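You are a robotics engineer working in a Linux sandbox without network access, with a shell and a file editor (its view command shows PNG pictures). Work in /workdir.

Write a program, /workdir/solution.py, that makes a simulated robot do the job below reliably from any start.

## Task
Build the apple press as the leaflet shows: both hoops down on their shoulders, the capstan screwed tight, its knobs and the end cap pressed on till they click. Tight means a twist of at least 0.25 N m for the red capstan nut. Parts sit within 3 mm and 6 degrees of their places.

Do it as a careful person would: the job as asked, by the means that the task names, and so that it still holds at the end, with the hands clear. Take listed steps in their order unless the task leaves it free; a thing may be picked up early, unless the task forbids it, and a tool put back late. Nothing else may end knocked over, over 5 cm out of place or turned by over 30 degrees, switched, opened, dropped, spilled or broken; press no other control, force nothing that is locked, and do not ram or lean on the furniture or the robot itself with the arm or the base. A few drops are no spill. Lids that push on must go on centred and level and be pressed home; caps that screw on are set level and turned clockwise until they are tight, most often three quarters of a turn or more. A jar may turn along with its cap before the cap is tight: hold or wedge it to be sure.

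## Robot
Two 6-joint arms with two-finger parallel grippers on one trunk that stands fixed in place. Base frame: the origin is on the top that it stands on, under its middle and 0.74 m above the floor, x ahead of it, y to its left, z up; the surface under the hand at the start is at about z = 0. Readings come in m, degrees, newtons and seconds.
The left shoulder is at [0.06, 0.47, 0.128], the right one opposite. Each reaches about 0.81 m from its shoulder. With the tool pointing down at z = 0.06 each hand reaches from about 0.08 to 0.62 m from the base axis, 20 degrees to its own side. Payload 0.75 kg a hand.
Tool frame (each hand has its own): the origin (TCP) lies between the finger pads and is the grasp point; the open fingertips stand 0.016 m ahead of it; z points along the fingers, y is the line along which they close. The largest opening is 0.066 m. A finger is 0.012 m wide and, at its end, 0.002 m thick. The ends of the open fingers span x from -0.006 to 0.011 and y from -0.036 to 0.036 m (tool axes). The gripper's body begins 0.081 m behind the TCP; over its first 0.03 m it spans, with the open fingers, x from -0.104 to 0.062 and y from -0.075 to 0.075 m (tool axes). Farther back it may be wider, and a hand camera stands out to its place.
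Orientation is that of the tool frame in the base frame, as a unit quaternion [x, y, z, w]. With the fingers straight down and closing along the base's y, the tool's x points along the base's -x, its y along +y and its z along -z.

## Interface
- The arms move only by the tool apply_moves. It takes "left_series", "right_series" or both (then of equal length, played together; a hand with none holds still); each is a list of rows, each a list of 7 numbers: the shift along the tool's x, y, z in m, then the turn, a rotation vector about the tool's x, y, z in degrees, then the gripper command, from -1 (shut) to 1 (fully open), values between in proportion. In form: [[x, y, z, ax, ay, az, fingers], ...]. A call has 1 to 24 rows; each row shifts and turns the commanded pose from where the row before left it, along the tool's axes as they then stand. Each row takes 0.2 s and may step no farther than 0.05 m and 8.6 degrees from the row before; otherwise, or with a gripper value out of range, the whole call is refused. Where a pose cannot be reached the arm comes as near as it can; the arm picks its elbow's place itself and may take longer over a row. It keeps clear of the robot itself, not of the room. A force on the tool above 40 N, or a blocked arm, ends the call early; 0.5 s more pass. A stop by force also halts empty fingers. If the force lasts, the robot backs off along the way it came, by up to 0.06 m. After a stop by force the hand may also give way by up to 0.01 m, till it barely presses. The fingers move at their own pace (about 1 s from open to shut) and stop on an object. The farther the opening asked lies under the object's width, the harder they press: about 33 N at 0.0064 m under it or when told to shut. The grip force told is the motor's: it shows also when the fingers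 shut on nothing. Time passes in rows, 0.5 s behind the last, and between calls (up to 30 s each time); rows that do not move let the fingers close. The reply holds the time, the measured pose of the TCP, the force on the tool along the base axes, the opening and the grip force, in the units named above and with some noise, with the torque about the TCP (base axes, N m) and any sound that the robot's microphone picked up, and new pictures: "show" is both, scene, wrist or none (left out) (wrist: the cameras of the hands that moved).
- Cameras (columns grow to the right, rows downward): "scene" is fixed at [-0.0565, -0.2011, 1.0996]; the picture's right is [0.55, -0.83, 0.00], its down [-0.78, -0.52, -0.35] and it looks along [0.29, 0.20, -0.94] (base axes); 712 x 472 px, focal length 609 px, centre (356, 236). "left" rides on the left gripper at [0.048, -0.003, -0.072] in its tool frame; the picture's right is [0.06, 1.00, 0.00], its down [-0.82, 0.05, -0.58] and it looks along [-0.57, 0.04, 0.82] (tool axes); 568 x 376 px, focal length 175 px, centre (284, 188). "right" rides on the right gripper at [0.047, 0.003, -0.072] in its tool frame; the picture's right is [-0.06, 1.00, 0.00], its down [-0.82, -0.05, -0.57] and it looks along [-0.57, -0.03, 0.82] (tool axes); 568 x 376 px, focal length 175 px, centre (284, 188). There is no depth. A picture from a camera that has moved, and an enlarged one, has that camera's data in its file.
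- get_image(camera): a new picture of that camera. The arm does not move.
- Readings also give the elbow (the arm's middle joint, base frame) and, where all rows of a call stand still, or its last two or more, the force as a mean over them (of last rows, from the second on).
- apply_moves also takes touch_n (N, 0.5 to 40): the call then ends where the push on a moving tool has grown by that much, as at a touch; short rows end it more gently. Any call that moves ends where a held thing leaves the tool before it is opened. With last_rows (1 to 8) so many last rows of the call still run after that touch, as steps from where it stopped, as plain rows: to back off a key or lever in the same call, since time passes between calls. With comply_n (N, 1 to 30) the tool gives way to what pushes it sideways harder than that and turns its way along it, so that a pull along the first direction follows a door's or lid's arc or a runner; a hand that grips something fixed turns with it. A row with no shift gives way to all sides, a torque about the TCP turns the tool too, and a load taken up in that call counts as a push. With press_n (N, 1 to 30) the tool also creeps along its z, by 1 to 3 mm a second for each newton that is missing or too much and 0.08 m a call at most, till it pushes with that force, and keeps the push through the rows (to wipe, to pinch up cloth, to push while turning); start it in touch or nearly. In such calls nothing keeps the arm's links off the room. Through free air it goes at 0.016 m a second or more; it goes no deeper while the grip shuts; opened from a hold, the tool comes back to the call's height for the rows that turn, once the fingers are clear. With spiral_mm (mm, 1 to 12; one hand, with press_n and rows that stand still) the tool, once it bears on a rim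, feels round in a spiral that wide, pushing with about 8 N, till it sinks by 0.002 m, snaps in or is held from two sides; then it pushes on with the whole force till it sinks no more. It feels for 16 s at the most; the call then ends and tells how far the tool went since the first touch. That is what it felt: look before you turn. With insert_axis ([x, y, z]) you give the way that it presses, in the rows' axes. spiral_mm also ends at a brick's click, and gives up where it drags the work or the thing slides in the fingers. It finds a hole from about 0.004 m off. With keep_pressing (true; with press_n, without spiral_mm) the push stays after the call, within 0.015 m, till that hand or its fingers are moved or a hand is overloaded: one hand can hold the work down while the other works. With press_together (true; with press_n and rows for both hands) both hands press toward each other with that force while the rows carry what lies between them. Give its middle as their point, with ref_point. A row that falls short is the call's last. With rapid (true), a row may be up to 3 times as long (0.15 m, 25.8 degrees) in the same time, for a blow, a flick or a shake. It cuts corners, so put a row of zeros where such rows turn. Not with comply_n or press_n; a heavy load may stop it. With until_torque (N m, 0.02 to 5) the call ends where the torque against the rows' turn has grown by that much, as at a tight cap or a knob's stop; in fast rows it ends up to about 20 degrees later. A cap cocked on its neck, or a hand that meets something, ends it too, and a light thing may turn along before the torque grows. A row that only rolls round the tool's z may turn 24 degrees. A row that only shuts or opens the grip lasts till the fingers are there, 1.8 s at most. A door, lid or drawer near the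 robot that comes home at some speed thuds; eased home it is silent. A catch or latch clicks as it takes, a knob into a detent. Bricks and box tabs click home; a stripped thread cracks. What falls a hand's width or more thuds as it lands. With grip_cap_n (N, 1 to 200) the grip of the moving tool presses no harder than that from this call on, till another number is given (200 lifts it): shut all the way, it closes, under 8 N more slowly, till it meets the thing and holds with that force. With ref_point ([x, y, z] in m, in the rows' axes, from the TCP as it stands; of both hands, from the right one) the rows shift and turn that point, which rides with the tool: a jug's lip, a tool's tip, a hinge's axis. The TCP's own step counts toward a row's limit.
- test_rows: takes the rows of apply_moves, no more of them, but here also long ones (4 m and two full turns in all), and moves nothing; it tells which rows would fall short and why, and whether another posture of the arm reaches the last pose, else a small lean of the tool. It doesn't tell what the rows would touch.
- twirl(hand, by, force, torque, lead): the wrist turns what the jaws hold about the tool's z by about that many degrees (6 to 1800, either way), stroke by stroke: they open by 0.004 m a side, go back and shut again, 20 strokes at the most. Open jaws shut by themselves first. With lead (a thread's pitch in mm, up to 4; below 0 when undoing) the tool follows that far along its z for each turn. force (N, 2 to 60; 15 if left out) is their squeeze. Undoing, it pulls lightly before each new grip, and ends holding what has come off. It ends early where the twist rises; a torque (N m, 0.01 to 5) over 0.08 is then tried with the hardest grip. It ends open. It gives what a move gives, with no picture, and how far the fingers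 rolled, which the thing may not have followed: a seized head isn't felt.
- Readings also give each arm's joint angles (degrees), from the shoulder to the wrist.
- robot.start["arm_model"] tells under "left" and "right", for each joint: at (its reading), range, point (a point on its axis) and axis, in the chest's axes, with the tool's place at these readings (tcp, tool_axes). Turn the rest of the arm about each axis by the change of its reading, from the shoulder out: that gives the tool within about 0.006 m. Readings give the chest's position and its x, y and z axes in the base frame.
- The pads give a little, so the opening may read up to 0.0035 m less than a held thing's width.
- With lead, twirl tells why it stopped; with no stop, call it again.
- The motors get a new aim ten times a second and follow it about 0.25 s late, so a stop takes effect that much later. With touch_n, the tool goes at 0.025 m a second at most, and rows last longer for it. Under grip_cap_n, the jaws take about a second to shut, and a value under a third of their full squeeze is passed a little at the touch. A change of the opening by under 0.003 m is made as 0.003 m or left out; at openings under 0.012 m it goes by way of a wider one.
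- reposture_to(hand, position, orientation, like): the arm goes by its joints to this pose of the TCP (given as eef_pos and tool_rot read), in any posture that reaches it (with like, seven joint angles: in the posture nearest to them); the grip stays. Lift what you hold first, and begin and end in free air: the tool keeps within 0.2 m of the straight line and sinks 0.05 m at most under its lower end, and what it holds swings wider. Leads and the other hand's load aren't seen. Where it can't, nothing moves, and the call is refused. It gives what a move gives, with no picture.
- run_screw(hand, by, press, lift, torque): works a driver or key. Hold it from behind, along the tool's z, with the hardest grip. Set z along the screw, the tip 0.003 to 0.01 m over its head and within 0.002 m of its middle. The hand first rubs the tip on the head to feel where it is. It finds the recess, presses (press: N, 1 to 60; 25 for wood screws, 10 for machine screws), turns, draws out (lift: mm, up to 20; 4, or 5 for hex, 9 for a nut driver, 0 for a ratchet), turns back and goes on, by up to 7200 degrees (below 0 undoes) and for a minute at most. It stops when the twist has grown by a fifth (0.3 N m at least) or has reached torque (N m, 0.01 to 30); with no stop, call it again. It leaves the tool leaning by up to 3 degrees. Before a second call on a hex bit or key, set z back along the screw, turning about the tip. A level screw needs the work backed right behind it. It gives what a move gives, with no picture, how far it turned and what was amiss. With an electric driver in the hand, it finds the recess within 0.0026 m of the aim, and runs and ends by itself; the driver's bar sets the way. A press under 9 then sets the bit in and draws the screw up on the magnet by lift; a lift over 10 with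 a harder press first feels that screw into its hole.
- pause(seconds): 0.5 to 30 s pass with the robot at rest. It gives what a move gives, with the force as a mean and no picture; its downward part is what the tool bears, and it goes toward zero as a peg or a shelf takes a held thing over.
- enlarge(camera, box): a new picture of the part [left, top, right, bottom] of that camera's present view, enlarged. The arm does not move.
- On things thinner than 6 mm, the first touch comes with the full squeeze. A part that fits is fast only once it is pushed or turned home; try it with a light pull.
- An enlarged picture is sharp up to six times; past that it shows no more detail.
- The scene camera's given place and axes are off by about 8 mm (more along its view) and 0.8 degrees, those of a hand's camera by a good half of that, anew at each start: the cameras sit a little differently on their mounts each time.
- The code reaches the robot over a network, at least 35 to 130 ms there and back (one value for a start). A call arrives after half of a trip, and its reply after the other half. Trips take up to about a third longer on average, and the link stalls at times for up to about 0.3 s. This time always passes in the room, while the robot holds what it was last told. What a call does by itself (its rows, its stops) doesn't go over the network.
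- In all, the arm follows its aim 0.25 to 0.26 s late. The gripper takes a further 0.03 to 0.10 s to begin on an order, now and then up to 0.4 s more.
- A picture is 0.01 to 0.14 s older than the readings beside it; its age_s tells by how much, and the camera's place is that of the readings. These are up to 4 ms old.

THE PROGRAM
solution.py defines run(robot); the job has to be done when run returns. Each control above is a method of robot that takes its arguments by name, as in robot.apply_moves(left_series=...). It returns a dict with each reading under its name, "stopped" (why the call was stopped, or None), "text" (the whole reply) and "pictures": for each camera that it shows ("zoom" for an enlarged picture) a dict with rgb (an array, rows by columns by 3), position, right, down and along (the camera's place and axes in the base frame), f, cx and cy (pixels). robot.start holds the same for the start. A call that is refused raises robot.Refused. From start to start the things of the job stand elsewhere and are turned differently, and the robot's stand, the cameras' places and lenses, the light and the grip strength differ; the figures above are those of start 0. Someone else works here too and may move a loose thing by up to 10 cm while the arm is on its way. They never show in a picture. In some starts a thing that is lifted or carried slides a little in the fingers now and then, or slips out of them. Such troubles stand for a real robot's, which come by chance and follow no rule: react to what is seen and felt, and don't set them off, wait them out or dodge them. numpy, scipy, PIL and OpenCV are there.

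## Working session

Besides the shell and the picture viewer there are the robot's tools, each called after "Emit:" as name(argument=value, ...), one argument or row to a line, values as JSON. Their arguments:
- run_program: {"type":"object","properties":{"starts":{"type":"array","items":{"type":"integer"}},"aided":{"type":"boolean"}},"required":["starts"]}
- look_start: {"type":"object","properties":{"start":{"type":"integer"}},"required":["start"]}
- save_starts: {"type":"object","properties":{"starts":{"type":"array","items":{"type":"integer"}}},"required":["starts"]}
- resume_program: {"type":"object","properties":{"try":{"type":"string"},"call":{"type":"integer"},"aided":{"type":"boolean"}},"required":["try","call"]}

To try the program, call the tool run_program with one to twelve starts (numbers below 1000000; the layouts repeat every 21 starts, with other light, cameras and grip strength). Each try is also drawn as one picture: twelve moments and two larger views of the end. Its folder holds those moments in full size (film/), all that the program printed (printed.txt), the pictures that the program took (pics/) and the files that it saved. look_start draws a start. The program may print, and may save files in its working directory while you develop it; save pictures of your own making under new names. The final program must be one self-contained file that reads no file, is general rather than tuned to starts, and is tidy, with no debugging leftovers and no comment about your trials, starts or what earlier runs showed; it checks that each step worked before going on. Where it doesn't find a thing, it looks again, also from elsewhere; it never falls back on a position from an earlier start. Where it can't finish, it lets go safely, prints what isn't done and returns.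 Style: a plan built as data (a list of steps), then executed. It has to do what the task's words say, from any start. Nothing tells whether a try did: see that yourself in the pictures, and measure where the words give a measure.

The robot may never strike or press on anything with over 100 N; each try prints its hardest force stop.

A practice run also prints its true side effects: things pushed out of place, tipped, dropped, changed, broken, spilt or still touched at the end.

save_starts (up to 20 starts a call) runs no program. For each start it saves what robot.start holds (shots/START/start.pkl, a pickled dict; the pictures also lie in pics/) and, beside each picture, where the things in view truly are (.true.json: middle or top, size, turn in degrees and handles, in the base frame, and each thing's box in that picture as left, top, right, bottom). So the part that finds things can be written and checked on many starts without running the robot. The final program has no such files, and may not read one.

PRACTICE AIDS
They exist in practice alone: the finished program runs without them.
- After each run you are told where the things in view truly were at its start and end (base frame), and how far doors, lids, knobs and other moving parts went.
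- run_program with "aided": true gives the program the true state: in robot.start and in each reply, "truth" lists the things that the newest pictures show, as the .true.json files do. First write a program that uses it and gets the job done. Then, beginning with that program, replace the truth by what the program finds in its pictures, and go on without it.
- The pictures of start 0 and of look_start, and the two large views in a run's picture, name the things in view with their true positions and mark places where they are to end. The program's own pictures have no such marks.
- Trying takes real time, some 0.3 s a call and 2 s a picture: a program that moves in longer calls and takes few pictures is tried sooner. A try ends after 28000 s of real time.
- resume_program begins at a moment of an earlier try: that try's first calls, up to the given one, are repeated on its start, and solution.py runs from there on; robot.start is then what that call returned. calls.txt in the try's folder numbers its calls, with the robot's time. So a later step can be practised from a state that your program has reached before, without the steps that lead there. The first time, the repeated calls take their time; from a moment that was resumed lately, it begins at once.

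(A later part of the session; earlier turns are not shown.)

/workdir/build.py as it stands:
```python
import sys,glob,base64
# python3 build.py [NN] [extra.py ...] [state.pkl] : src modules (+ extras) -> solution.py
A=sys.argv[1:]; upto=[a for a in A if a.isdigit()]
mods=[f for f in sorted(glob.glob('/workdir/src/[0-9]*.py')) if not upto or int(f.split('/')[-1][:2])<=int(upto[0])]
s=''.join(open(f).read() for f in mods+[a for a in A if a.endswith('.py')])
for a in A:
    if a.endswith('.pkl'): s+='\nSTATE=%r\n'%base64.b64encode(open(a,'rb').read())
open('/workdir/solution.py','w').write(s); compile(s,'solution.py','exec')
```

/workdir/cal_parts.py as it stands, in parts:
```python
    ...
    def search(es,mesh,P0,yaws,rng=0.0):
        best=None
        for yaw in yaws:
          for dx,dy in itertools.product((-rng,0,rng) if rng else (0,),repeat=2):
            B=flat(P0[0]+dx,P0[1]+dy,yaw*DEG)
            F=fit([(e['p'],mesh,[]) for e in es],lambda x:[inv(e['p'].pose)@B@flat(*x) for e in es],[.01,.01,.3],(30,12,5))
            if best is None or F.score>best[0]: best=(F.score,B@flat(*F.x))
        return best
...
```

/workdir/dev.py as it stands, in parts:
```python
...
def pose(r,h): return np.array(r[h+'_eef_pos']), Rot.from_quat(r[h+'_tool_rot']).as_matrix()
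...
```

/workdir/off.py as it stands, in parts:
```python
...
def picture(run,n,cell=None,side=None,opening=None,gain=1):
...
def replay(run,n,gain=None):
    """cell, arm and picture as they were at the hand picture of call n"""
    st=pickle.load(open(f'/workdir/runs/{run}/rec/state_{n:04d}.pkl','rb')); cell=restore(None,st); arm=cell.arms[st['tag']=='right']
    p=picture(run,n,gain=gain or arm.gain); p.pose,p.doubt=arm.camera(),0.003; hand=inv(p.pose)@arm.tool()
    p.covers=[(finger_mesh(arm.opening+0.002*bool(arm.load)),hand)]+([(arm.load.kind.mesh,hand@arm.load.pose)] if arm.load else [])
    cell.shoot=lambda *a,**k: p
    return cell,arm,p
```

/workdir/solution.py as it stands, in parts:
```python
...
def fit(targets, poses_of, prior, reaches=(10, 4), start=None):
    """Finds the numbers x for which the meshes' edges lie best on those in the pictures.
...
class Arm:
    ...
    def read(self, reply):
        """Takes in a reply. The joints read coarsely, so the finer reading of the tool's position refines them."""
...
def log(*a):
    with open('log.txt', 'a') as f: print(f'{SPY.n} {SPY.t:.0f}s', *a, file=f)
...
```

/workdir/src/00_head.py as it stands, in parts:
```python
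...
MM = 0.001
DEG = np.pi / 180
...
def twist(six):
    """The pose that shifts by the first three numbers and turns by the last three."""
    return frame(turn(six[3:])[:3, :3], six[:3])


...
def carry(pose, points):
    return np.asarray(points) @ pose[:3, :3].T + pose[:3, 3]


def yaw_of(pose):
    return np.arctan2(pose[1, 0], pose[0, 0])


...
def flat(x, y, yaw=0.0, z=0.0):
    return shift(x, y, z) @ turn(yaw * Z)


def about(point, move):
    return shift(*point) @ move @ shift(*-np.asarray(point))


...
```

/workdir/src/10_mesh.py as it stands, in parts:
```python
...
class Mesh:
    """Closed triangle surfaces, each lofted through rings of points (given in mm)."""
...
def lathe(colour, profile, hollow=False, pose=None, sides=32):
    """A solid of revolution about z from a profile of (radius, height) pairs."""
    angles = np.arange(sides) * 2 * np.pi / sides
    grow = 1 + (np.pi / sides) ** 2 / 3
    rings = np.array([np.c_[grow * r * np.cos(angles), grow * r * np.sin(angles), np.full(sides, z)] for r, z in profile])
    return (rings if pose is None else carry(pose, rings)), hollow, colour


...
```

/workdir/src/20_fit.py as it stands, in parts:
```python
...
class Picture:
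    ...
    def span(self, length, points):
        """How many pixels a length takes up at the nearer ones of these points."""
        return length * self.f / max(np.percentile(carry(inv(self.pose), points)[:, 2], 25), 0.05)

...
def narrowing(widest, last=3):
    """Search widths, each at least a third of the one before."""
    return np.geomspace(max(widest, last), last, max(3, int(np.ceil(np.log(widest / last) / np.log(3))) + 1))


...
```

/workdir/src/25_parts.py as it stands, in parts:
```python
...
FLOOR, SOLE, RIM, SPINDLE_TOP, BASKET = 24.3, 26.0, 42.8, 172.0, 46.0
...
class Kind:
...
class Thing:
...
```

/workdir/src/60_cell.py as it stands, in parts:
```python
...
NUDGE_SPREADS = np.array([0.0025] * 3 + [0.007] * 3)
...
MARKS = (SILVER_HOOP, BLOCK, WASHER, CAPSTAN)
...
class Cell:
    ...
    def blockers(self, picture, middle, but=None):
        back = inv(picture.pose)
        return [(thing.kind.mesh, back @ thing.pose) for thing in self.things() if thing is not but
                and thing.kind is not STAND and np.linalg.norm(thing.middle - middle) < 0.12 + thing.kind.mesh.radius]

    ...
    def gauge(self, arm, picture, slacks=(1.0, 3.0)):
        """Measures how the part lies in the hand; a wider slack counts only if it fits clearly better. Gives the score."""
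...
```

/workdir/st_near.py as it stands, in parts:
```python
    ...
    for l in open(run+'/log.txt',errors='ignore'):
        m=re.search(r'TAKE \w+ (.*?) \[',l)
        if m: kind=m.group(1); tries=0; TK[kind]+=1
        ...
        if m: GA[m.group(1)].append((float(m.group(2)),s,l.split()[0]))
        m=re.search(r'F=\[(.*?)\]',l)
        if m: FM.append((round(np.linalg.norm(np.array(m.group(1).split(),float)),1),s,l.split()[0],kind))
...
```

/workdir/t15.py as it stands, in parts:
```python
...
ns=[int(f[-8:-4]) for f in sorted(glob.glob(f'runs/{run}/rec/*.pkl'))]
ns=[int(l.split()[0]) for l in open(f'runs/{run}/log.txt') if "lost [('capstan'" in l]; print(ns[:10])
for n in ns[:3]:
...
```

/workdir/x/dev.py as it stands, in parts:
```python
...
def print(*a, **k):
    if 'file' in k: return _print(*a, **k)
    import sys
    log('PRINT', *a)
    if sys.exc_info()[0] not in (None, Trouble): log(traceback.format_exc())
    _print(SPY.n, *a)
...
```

```bash
cd /workdir; python3 - <<'E'
import re,glob
for run in sorted(glob.glob('runs/036_*')):
    buf=[];tries=0
    for l in open(run+'/log.txt',errors='ignore'):
        if 'TAKE' in l: buf=[];tries=0
        if re.search('TAKE|gauge|sight|feel_in',l): buf.append(l.rstrip()[:150])
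        if ' feel_in ' in l:
            tries+=1
            if 'True' in l and tries>2:
                print(run); print('\n'.join('  '+re.sub(r' +',' ',b).replace('drop 0.0 (0, 0, 0)','') for b in buf if 'feel_in' in b or 'TAKE' in b)); print('   gauges',[ (b.split()[0],re.search(r' (\d\.\d\d) ',b).group(1)) for b in buf if 'gauge' in b][:5],'sights',[re.search(r' (\d\.\d\d) ',b).group(1) for b in buf if 'sight' in b])
E
```

```text
runs/036_start16
  819 1516s TAKE left knob [112.14 11.09 10.35][ -6.73 -86.61 -7.12] tool z [-0.06 0.01 -1. ] w 0.0206
  839 1554s feel_in False [-1.29 -0.05 12.78] tilt [-0.74 0.5 -0.2 ] 
  848 1570s feel_in False [ 1.03 -0.06 14.48] tilt [-0.65 1.08 0.24] 
  857 1585s feel_in False [ 1.86 -0.33 14.56] tilt [-0.83 1.1 0.19] 
  866 1600s feel_in False [-1.55 0.25 12.5 ] tilt [-0.83 0.65 0.28] 
  878 1619s feel_in False [ 1.55 -3.19 14.78] tilt [-0.31 1.09 -0.02] 
  885 1632s feel_in False [-1.3 1.89 13.51] tilt [-0.82 0.84 0.1 ] 
  890 1642s feel_in True [-1.95 -0.4 9.73] tilt [-0.14 0.08 -0.64] 
   gauges [('829', '0.66'), ('833', '0.53'), ('835', '0.54'), ('841', '0.52'), ('850', '0.51')] sights ['0.71', '0.51', '0.49', '0.52', '0.51', '0.51', '0.51', '0.51', '0.49', '0.54']
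runs/036_start17
  202 304s TAKE left stave [141.95 272.63 -0. ][ 0. 0. 100.27] tool z [ 0.17 0.03 -0.98] w 0.011
  226 347s feel_in False [-1.38 -1.1 15.01] tilt [-0.51 0.52 0.02] drop 0.008 (0.035, 0, 0.005)
  233 359s feel_in False [-1.46 -0.6 15.17] tilt [-0.42 0.62 -0.08] drop 0.008 (0.035, 0, 0.005)
  238 369s feel_in False [-1. 0.47 14.92] tilt [-0.51 0.99 -0. ] drop 0.008 (0.035, 0, 0.005)
  245 381s feel_in False [-3.39 -2.55 17.21] tilt [-0.94 0.98 0.33] drop 0.008 (0.035, 0, 0.005)
  259 403s feel_in True [ 1.33 -0.87 3.72] tilt [ 0.2 -0.09 0.07] drop 0.008 (0.035, 0, 0.005)
   gauges [('214', '0.61'), ('217', '0.54'), ('220', '0.55'), ('228', '0.51'), ('235', '0.46')] sights ['0.56', '0.70', '0.66', '0.66', '0.66', '0.67', '0.67', '0.66']
runs/036_start18
  740 1374s TAKE right knob [487.63 -81.75 10.35][-23.53 84.48 24.88] tool z [ 0.05 0.03 -1. ] w 0.0206
  764 1425s feel_in False [ 0.34 -0.78 16.36] tilt [-1.06 -0.61 -0.21] 
  771 1437s feel_in False [ 0.88 1.17 16.33] tilt [-1.07 -0.53 -0.21] 
  776 1447s feel_in True [4.02 0.35 7.19] tilt [-0.12 0.08 -0.14] 
   gauges [('755', '0.45'), ('759', '0.51'), ('761', '0.50'), ('766', '0.50'), ('773', '0.51')] sights ['0.65', '0.53', '0.53', '0.53', '0.52']
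runs/036_start18
  792 1475s TAKE right end cap [ 160.95 -239.5 0. ][ 0. 0. 28.31] tool z [ 0.15 0.08 -0.98] w 0.021
  810 1511s feel_in False [-0.97 0.94 8.76] tilt [ 0.07 -0.23 -0.02] 
  819 1528s feel_in False [-0.97 1.18 8.56] tilt [-0.34 -0.28 0.33] 
  824 1540s feel_in False [ 3.68 0.51 10.83] tilt [-0.76 -0.46 0.3 ] 
  833 1557s feel_in True [-0.98 1.82 3.04] tilt [-0.17 -0.19 0.22] 
   gauges [('801', '0.84'), ('804', '0.80'), ('806', '0.74'), ('812', '0.80'), ('821', '0.78')] sights ['0.90', '0.51', '0.51', '0.51', '0.51', '0.50']
runs/036_start34
  333 605s TAKE left stave [ 98.22 339.68 0. ][ 0. 0. -15.52] tool z [-0. -0. -1.] w 0.011
  353 641s feel_in False [-0.35 -0.02 12.3 ] tilt [-0.12 -0.08 0.18] drop 0.008 (0.035, 0, 0.005)
  362 657s feel_in False [ 0.38 -0.4 11.45] tilt [-0.07 -0.26 -0.13] drop 0.008 (0.035, 0, 0.005)
  367 667s feel_in False [ 0.99 0.03 11.6 ] tilt [-0.21 -0.11 -0.31] drop 0.008 (0.035, 0, 0.005)
  374 680s feel_in False [-1.32 0.61 15.88] tilt [-0.84 0.05 0.08] drop 0.008 (0.035, 0, 0.005)
  388 703s feel_in False [ 0.95 -3.13 15.8 ] tilt [-0.75 -0.01 -0.02] drop 0.008 (0.035, 0, 0.005)
  396 717s feel_in False [ 0.32 2.65 15.86] tilt [-0.83 -0.17 0.05] drop 0.008 (0.035, 0, 0.005)
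  401 727s feel_in True [-0.22 -0.17 9.99] tilt [-0.19 -0.37 0.03] drop 0.008 (0.035, 0, 0.005)
   gauges [('342', '0.61'), ('345', '0.48'), ('348', '0.52'), ('355', '0.49'), ('364', '0.51')] sights ['0.69', '0.64', '0.63', '0.62', '0.60', '0.61', '0.63', '0.61', '0.60', '0.61']
runs/036_start36
  957 1636s TAKE right end cap [ 342.95 -263.19 0. ][ 0. 0. 88.08] tool z [ 0.02 0.5 -0.87] w 0.021
  983 1689s feel_in False [ 2.71 -0.11 9.54] tilt [-0.38 -1.25 0.06] 
  992 1706s feel_in False [ 2.18 1.43 11.11] tilt [-0.31 -1.22 0.11] 
  997 1716s feel_in True [ 3.84 -0.58 4.53] tilt [-0.08 -0.72 -0.1 ] 
   gauges [('971', '0.69'), ('974', '0.78'), ('977', '0.77'), ('985', '0.77'), ('994', '0.77')] sights ['0.93', '0.49', '0.48', '0.46', '0.47']
```

```bash
cd /workdir; cat > st_spin.py <<'E'
from off import *
import re,sys
SPINDLE=Kind('spindle',Mesh(lathe('steel', [(5.9, 100), (5.9, 164), (4.8, SPINDLE_TOP)], sides=16)),'pale')
def sight2(self,arm,picture,thing,slack,spindle,loosen=0):
    tool,middle=arm.tool(),thing.middle
    marks=[thing]+[Thing(SPINDLE,thing.pose)]*spindle+[p for p in self.built if p.kind in MARKS]
    targets=[(picture,m.kind.mesh,picture.covers+self.blockers(picture,middle,thing if m.kind is SPINDLE else m)) for m in marks]
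    n=len(marks)-1-bool(spindle)
    def moves(x): return tool@twist(x[:6])@inv(tool),about(middle,flat(*x[6:9]))
    def poses_of(x):
        nudge,move=moves(x); own=[np.eye(4)]*(len(marks)-n)+[flat(*x[9+3*k:12+3*k]) if loosen else np.eye(4) for k in range(n)]
        return [inv(nudge@picture.pose)@move@m.pose@o for m,o in zip(marks,own)]
    since=1 if arm.sighted is None else min(1,0.2+np.abs(arm.joints-arm.sighted).max()/(25*DEG))
    prior=[*since*NUDGE_SPREADS,slack/2,slack/2,5*slack]+[loosen,loosen,0.03]*n*bool(loosen)
    f=fit(targets,poses_of,prior,narrowing(max(picture.span(slack,marks[-1].points),6)))
    nudge,move=moves(f.x); return nudge,move,f
for run in sorted(glob.glob('runs/036_*'))[int(sys.argv[1])::2]:
    run=run[5:]; kind=None
    for l in open(f'runs/{run}/log.txt',errors='ignore'):
        m=re.search(r'TAKE \w+ (.*?) \[',l)
        if m: kind=m.group(1)
        if 'sight pan' in l: n=int(l.split()[0])
        if 'feel_in True' in l and kind in ('end cap','capstan','washer'):
            off=np.array(re.search(r'\[(.*?)\]',l).group(1).split(),float)[:2]
            cell,arm,p=replay(run,n); cell.gauge(arm,p,(0.1,1.5)); out=[]
            place=arm.tool()@arm.load.pose; R=flat(0,0,yaw_of(place))[:3,:3]; foot=place[:3,3]
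            for sp,lo in ((0,0),(1,0),(1,.0007)):
                nudge,move,f=sight2(cell,arm,p,cell.pan,0.003,sp,lo)
                d=(R.T@(carry(nudge,foot)-carry(move@cell.pan.pose,0.172*Z)))[:2]/MM
                if not out: d0=d
                out+=[*(off+d-d0),f.score]
            print(run,n,kind.replace(' ',''),*np.round(out,2),flush=True)
E
(python3 st_spin.py 0 > o1.txt & python3 st_spin.py 1 > o2.txt; wait); cat o1.txt o2.txt | sort -k3,3 | python3 -c "
import sys,numpy as np
R=[l.split() for l in sys.stdin]
for k in ('endcap','capstan','washer'):
    A=np.array([r[3:] for r in R if r[2]==k],float); print(k,[ (np.sqrt((A[:,j:j+2]**2).sum(1).mean()).round(2),A[:,j+2].mean().round(2)) for j in (0,3,6)])
    if k=='endcap': print(A)
"
```

```text
endcap [(np.float64(1.84), np.float64(0.48)), (np.float64(1.83), np.float64(0.48)), (np.float64(1.69), np.float64(0.55))]
[[ 0.19  1.    0.55  0.19  1.    0.55  0.43  1.    0.61]
 [ 0.04 -0.96  0.45  0.05 -0.95  0.44  0.35 -0.83  0.52]
 [-0.98  1.82  0.5  -0.98  1.8   0.49 -0.86  1.51  0.57]
 [-0.42 -0.35  0.47 -0.42 -0.34  0.47 -0.11 -0.06  0.57]
 [-0.33  0.49  0.48 -0.31  0.43  0.47  0.26  0.2   0.57]
 [ 1.65 -0.44  0.38  1.62 -0.26  0.39  1.49 -0.3   0.47]
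 [ 1.38  1.07  0.41  1.37  1.02  0.4   1.62  1.09  0.45]
 [ 0.66 -0.82  0.6   0.66 -0.82  0.6   0.64 -0.78  0.66]
 [ 2.05 -0.54  0.46  2.04 -0.39  0.46  1.91 -0.1   0.53]
 [ 1.22  1.51  0.53  1.22  1.5   0.52  1.57  1.26  0.58]
 [ 3.84 -0.58  0.47  3.86 -0.53  0.46  3.36 -0.22  0.55]]
capstan [(np.float64(0.83), np.float64(0.61)), (np.float64(0.83), np.float64(0.61)), (np.float64(0.71), np.float64(0.65))]
washer [(np.float64(0.67), np.float64(0.57)), (np.float64(0.66), np.float64(0.57)), (np.float64(0.82), np.float64(0.63))]
```

```bash
cd /workdir; python3 build.py; cat > lint.py <<'E'
import ast,collections,sys
src=open('/workdir/solution.py').read(); T=ast.parse(src)
loads=collections.Counter(); attrs=collections.Counter(); kw=collections.Counter()
for n in ast.walk(T):
    if isinstance(n,ast.Name) and isinstance(n.ctx,ast.Load): loads[n.id]+=1
    if isinstance(n,ast.Attribute) and isinstance(n.ctx,ast.Load): attrs[n.attr]+=1
    if isinstance(n,ast.keyword): kw[n.arg]+=1
for n in T.body:
    names=[]
    if isinstance(n,(ast.FunctionDef,ast.ClassDef)): names=[n.name]
    if isinstance(n,ast.Assign): names=[x.id for t in n.targets for x in ast.walk(t) if isinstance(x,ast.Name) and isinstance(x.ctx,ast.Store)]
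    if isinstance(n,(ast.Import,ast.ImportFrom)): names=[(a.asname or a.name) for a in n.names]
    for k in names:
        if not loads[k] and k!='run': print('unused global',k)
for n in ast.walk(T):
    if isinstance(n,ast.ClassDef):
        for m in n.body:
            if isinstance(m,ast.FunctionDef) and not m.name.startswith('__') and not attrs[m.name]: print('unused method',n.name,m.name)
            if isinstance(m,ast.AnnAssign) and not attrs[m.target.id]: print('unused field',n.name,m.target.id)
    if isinstance(n,ast.Attribute) and isinstance(n.ctx,ast.Store) and not attrs[n.attr]: print('unused attr',n.attr,n.lineno)
    if isinstance(n,ast.FunctionDef):
        L={x.id for x in ast.walk(n) if isinstance(x,ast.Name) and isinstance(x.ctx,ast.Load)}
        S={x.id for x in ast.walk(n) if isinstance(x,ast.Name) and isinstance(x.ctx,ast.Store)}|{a.arg for a in n.args.args}
        for k in S-L-{'_','self'}: print('unused local',n.name,k)
L=src.split('\n'); print(len(L),'lines; longest',sorted(map(len,L))[-8:], sum(len(l)>130 for l in L))
E
python3 lint.py; grep -n "'paper'\|'ply'\|'walnut'" solution.py | wc -l
```

```text
unused local hardest_pocket kind
2232 lines; longest [139, 141, 142, 143, 145, 151, 153, 153] 25
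5
```

```bash
cd /workdir; python3 - <<'E'
import re,glob,numpy as np,pickle
for run in sorted(glob.glob('runs/03[236]_*')):
    L=open(run+'/log.txt',errors='ignore').read().split('\n')
    st=pickle.load(open(sorted(glob.glob(run+'/state_*'))[0],'rb')); pan=st['cell']['pan'][2][:2,3]*1000
    for i,l in enumerate(L):
        if 'TAKE' in l: take=l; p0=np.array(re.search(r'\[(.*?)\]',l).group(1).split(),float)
        if 'left the tool' in l and 'apply' in l:
            p=np.array(re.search(r'p=\[(.*?)\]',l).group(1).split(),float)
            nxt=[x for x in L[i:i+60] if 'review' in x][:1]
            new=re.search(r'new (\[.*\]) moved',nxt[0]).group(1) if nxt else ''
            print(run[5:],l.split()[0],re.search(r'TAKE \w+ (.*?) \[',take).group(1),'z',p[2],'from pick',round(np.linalg.norm(p[:2]-p0[:2])),'to pan',round(np.linalg.norm(p[:2]-pan)),new[:70])
E
```

```text
032_start11 117 stave z 126.6 from pick 14 to pan 191 [('knob', 0.85, [67.0, -115.0, 11.0]), ('stave', 0.8, [94.0, 71.0, 16.
032_start11 249 stave z 130.3 from pick 12 to pan 449 [('stave', 0.6, [46.0, 347.0, 49.0])]
032_start6 472 block z 68.4 from pick 8 to pan 161 [('block', 0.82, [327.0, 110.0, 14.0])]
033_start1 112 drain plate z 59.5 from pick 2 to pan 265 [('drain plate', 0.64, [144.0, -207.0, 9.0])]
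033_start11 330 stave z 131.9 from pick 10 to pan 447 [('stave', 0.55, [47.0, 351.0, 49.0])]
033_start11 361 stave z 132.7 from pick 7 to pan 447 [('stave', 0.57, [44.0, 351.0, 49.0])]
033_start11 392 stave z 132.6 from pick 8 to pan 450 [('stave', 0.85, [92.0, 302.0, 10.0])]
033_start13 358 stave z 198.8 from pick 105 to pan 302 [('stave', 0.7, [53.0, 299.0, 10.0])]
033_start13 424 black hoop z 136.3 from pick 141 to pan 306 []
033_start5 115 drain plate z 163.8 from pick 121 to pan 143 [('drain plate', 0.64, [194.0, -41.0, 9.0])]
033_start5 370 stave z 204.2 from pick 61 to pan 364 [('stave', 0.73, [429.0, 451.0, 10.0])]
033_start5 614 capstan z 155.1 from pick 112 to pan 207 []
036_start18 298 stave z 128.8 from pick 8 to pan 167 [('stave', 0.62, [471.0, 69.0, 49.0])]
036_start19 495 block z 65.2 from pick 6 to pan 275 [('block', 0.78, [448.0, 206.0, 14.0])]
036_start27 402 press plate z 69.6 from pick 10 to pan 160 [('press plate', 0.75, [230.0, -198.0, 14.0])]
036_start27 484 block z 59.7 from pick 5 to pan 389 [('block', 0.77, [210.0, 351.0, 14.0])]
036_start32 323 stave z 124.5 from pick 21 to pan 448 [('stave', 0.73, [100.0, 315.0, 10.0])]
```

```bash
cd /workdir; for r in 036_start32:323 033_start11:330 033_start11:361; do f=runs/${r%:*}/log.txt; n=$(grep -n "^${r#*:} .*left the tool" $f | head -1 | cut -d: -f1); sed -n "$((n-16)),$((n))p" $f | grep -v "review\|repos" | sed 's/  */ /g' | cut -c1-330; echo; done
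```

```text
311 502s TAKE left stave [ 52.88 341.99 0. ][ 0. 0. 142.82] tool z [ 0.39 0.51 -0.77] w 0.011
313 510s apply r n=24 p=[ 275.6 -570.2 287.2] F=[ 3.4 -1.6 1.4] T=[ 0.05 -0.09 0.07] o=19.8 
314 511s apply r n=3 p=[ 275.1 -570.3 287.1] F=[-1.8 0.8 -1.3] T=[-0.04 -0.01 -0.03] o=19.8 
314 511s miss [ 0.32 -0.16 -1.24] q [-0.09 0.23 0.05 0.11 0.05 -0.1 ] at [-25. -22. 101. -0. 101. 0.]
316 517s apply l n=24 p=[ 19.5 309.6 121.8] F=[ 0.1 -1.5 1.4] T=[ 0.06 -0.01 0.02] o=24.8 
317 518s apply l n=2 p=[ 19.5 309.6 121.7] F=[ 0.4 -0.2 -1.8] T=[-0.06 0.02 -0.03] o=24.8 
317 518s miss [0.02 1.97 0.07] q [ 0.04 -0.03 0.21 0.19 0.25 0.21] at [114. -6. 127. -8. 97. -9.]
319 518s sight stave 0.68 tool moved [-0.01 0.04 -0.22] [-0.03 -0.06 -0.01] thing [ 0.02 -0.04] 0.1
320 520s apply l n=5 p=[ 25.1 316.4 107.4] F=[-0.9 -0.9 -0.6] T=[-0.07 -0.01 -0.01] o=24.8 
320 520s miss [0.81 0.41 0.71] q [ 0.1 0.1 -0.03 -0.25 0.36 -0.11] at [113. -6. 130. -8. 93. -9.]
321 522s apply l n=9 {'touch_n': 20} p=[ 35.5 330.1 88.4] F=[ 0.5 2.9 -1.1] T=[-0.09 0.05 -0.03] o=24.8 
321 522s miss [ 0.93 0.6 -1.21] q [-0.18 0.26 0.17 -0.06 -0.14 -0.05] at [112. -7. 135. -9. 89. -9.]
322 523s apply l n=1 p=[ 35.5 330. 88.4] F=[0.47 1.06 0.03] T=[ 0.04 -0.03 -0.01] o=9.9 
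323 524s apply l n=8 p=[ 35.8 330.4 124.5] F=[-0.4 1. -2.5] T=[-0.11 0.05 0.05] o=0.0 stopped in row 6 (left hand): the held thing left the tool; the commanded pose is now the measured one

319 496s ===== stave 7 done
319 496s TAKE left stave [ 52.57 343.37 0. ][ 0. 0. 142.8] tool z [ 0.1 0.14 -0.98] w 0.011
321 502s apply r n=24 p=[ 275.9 -570.5 287.2] F=[ 3.9 -0.7 2.2] T=[ 0. -0.08 0.08] o=19.8 
322 504s apply r n=3 p=[ 276. -570.7 287.2] F=[ 1.3 -2.1 1.4] T=[0.04 0.03 0.07] o=19.8 
322 504s miss [-0.53 0.22 -1.31] q [-0. 0.02 0.24 -0. 0.01 0. ] at [-25. -22. 101. 0. 101. -0.]
324 509s apply l n=19 p=[ 41.3 335.7 141.2] F=[1.3 0.3 0.8] T=[ 0.08 -0.05 -0.01] o=24.8 
324 509s miss [-1.87 0.55 -1.37] q [ 0.75 0.64 -0.01 0.08 0.13 0.75] at [103. -37. 139. -3. 85. 158.]
326 509s sight stave 0.50 tool moved [ 0.09 -0.03 -1.56] [ 0.35 -0.08 -0. ] thing [-0.13 0.05] 0.1
327 510s apply l n=5 p=[ 41.6 335.8 122.3] F=[ 0.6 0.9 -2.3] T=[-0.06 0.05 -0.03] o=24.8 
327 510s miss [ 0.13 -0.55 1.18] q [-0.16 -0.16 -0.17 0.03 0.1 -0.3 ] at [103. -35. 142. -3. 81. 159.]
328 513s apply l n=9 {'touch_n': 20} p=[ 45.2 337.2 96.7] F=[ 0.2 -2. -0.9] T=[ 0.03 -0.06 -0.08] o=24.8 
328 513s miss [-0.57 1.45 -0.09] q [ 0.21 -0.15 0.12 0.12 0.23 0.17] at [102. -34. 147. -4. 75. 158.]
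329 514s apply l n=1 p=[ 44.8 337.3 96.7] F=[ 0.12 -0.99 0. ] T=[-0.05 -0.03 0. ] o=9.6 
330 515s apply l n=8 p=[ 44.3 338. 131.9] F=[ 0.8 1.3 -2.6] T=[-0.05 -0.02 0.07] o=0.0 stopped in row 6 (left hand): the held thing left the tool; the commanded pose is now the measured one

334 522s apply l n=19 p=[275.7 571.9 284.5] F=[ 0.9 -0.7 0.1] T=[ 0.01 0.03 -0.01] o=9.9 
334 522s miss [-0.26 -1.42 1.36] q [ 0.2 -0.15 -0.15 0.1 0.24 0.1 ] at [-25. -22. 101. -0. 101. -0.]
336 522s truth [('steel dra', [3.0, -2.0, 35.0], 0)]
353 522s TAKE left stave [ 53.7 344.5 0. ][ 0. 0. 139.13] tool z [ 0.11 0.13 -0.98] w 0.011
355 531s apply l n=19 p=[ 40.6 336.2 141.1] F=[ 1.2 0.7 -0.2] T=[-0.07 0.06 -0.07] o=25.1 
355 531s miss [-0.25 1.82 -1.23] q [ 0.35 0.22 0.2 -0.03 0.28 0.55] at [104. -37. 140. -4. 85. 155.]
357 531s sight stave 0.48 tool moved [ 0.16 0.01 -1.66] [ 0.36 0. -0. ] thing [-0.22 -0.01] 0.1
358 532s apply l n=5 p=[ 42.3 336. 124.5] F=[-0.3 -0.8 -0.5] T=[-0.03 -0.07 0.04] o=25.1 
358 532s miss [ 0.68 0.82 -0.93] q [-0.23 -0.06 0.23 0.01 -0.07 0.01] at [103. -36. 142. -4. 81. 156.]
359 535s apply l n=9 {'touch_n': 20} p=[ 47. 339.7 96.4] F=[-1.2 0.7 -0.7] T=[ 0.05 -0.04 0.07] o=25.1 
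359 535s miss [-0.83 0.29 0.25] q [ 0.32 -0.12 0.01 0.06 0.07 0.23] at [102. -35. 147. -4. 75. 155.]
360 536s apply l n=1 p=[ 46.6 339.6 96.3] F=[-0.11 -0.72 -0.06] T=[-0.09 -0.04 0.03] o=9.6 
361 538s apply l n=8 p=[ 47.3 340.8 132.7] F=[ 1. 1.1 -0.6] T=[ 0.08 0.04 -0.08] o=0.0 stopped in row 6 (left hand): the held thing left the tool; the commanded pose is now the measured one
```

```bash
cd /workdir; python3 build.py x/dev.py; rm -rf old/src_037; cp -r src old/src_037; df -h /workdir | tail -1; du -sh runs
```

```text
/dev/vda        252G  8.4G   73G  11% /
6.6G	runs
```

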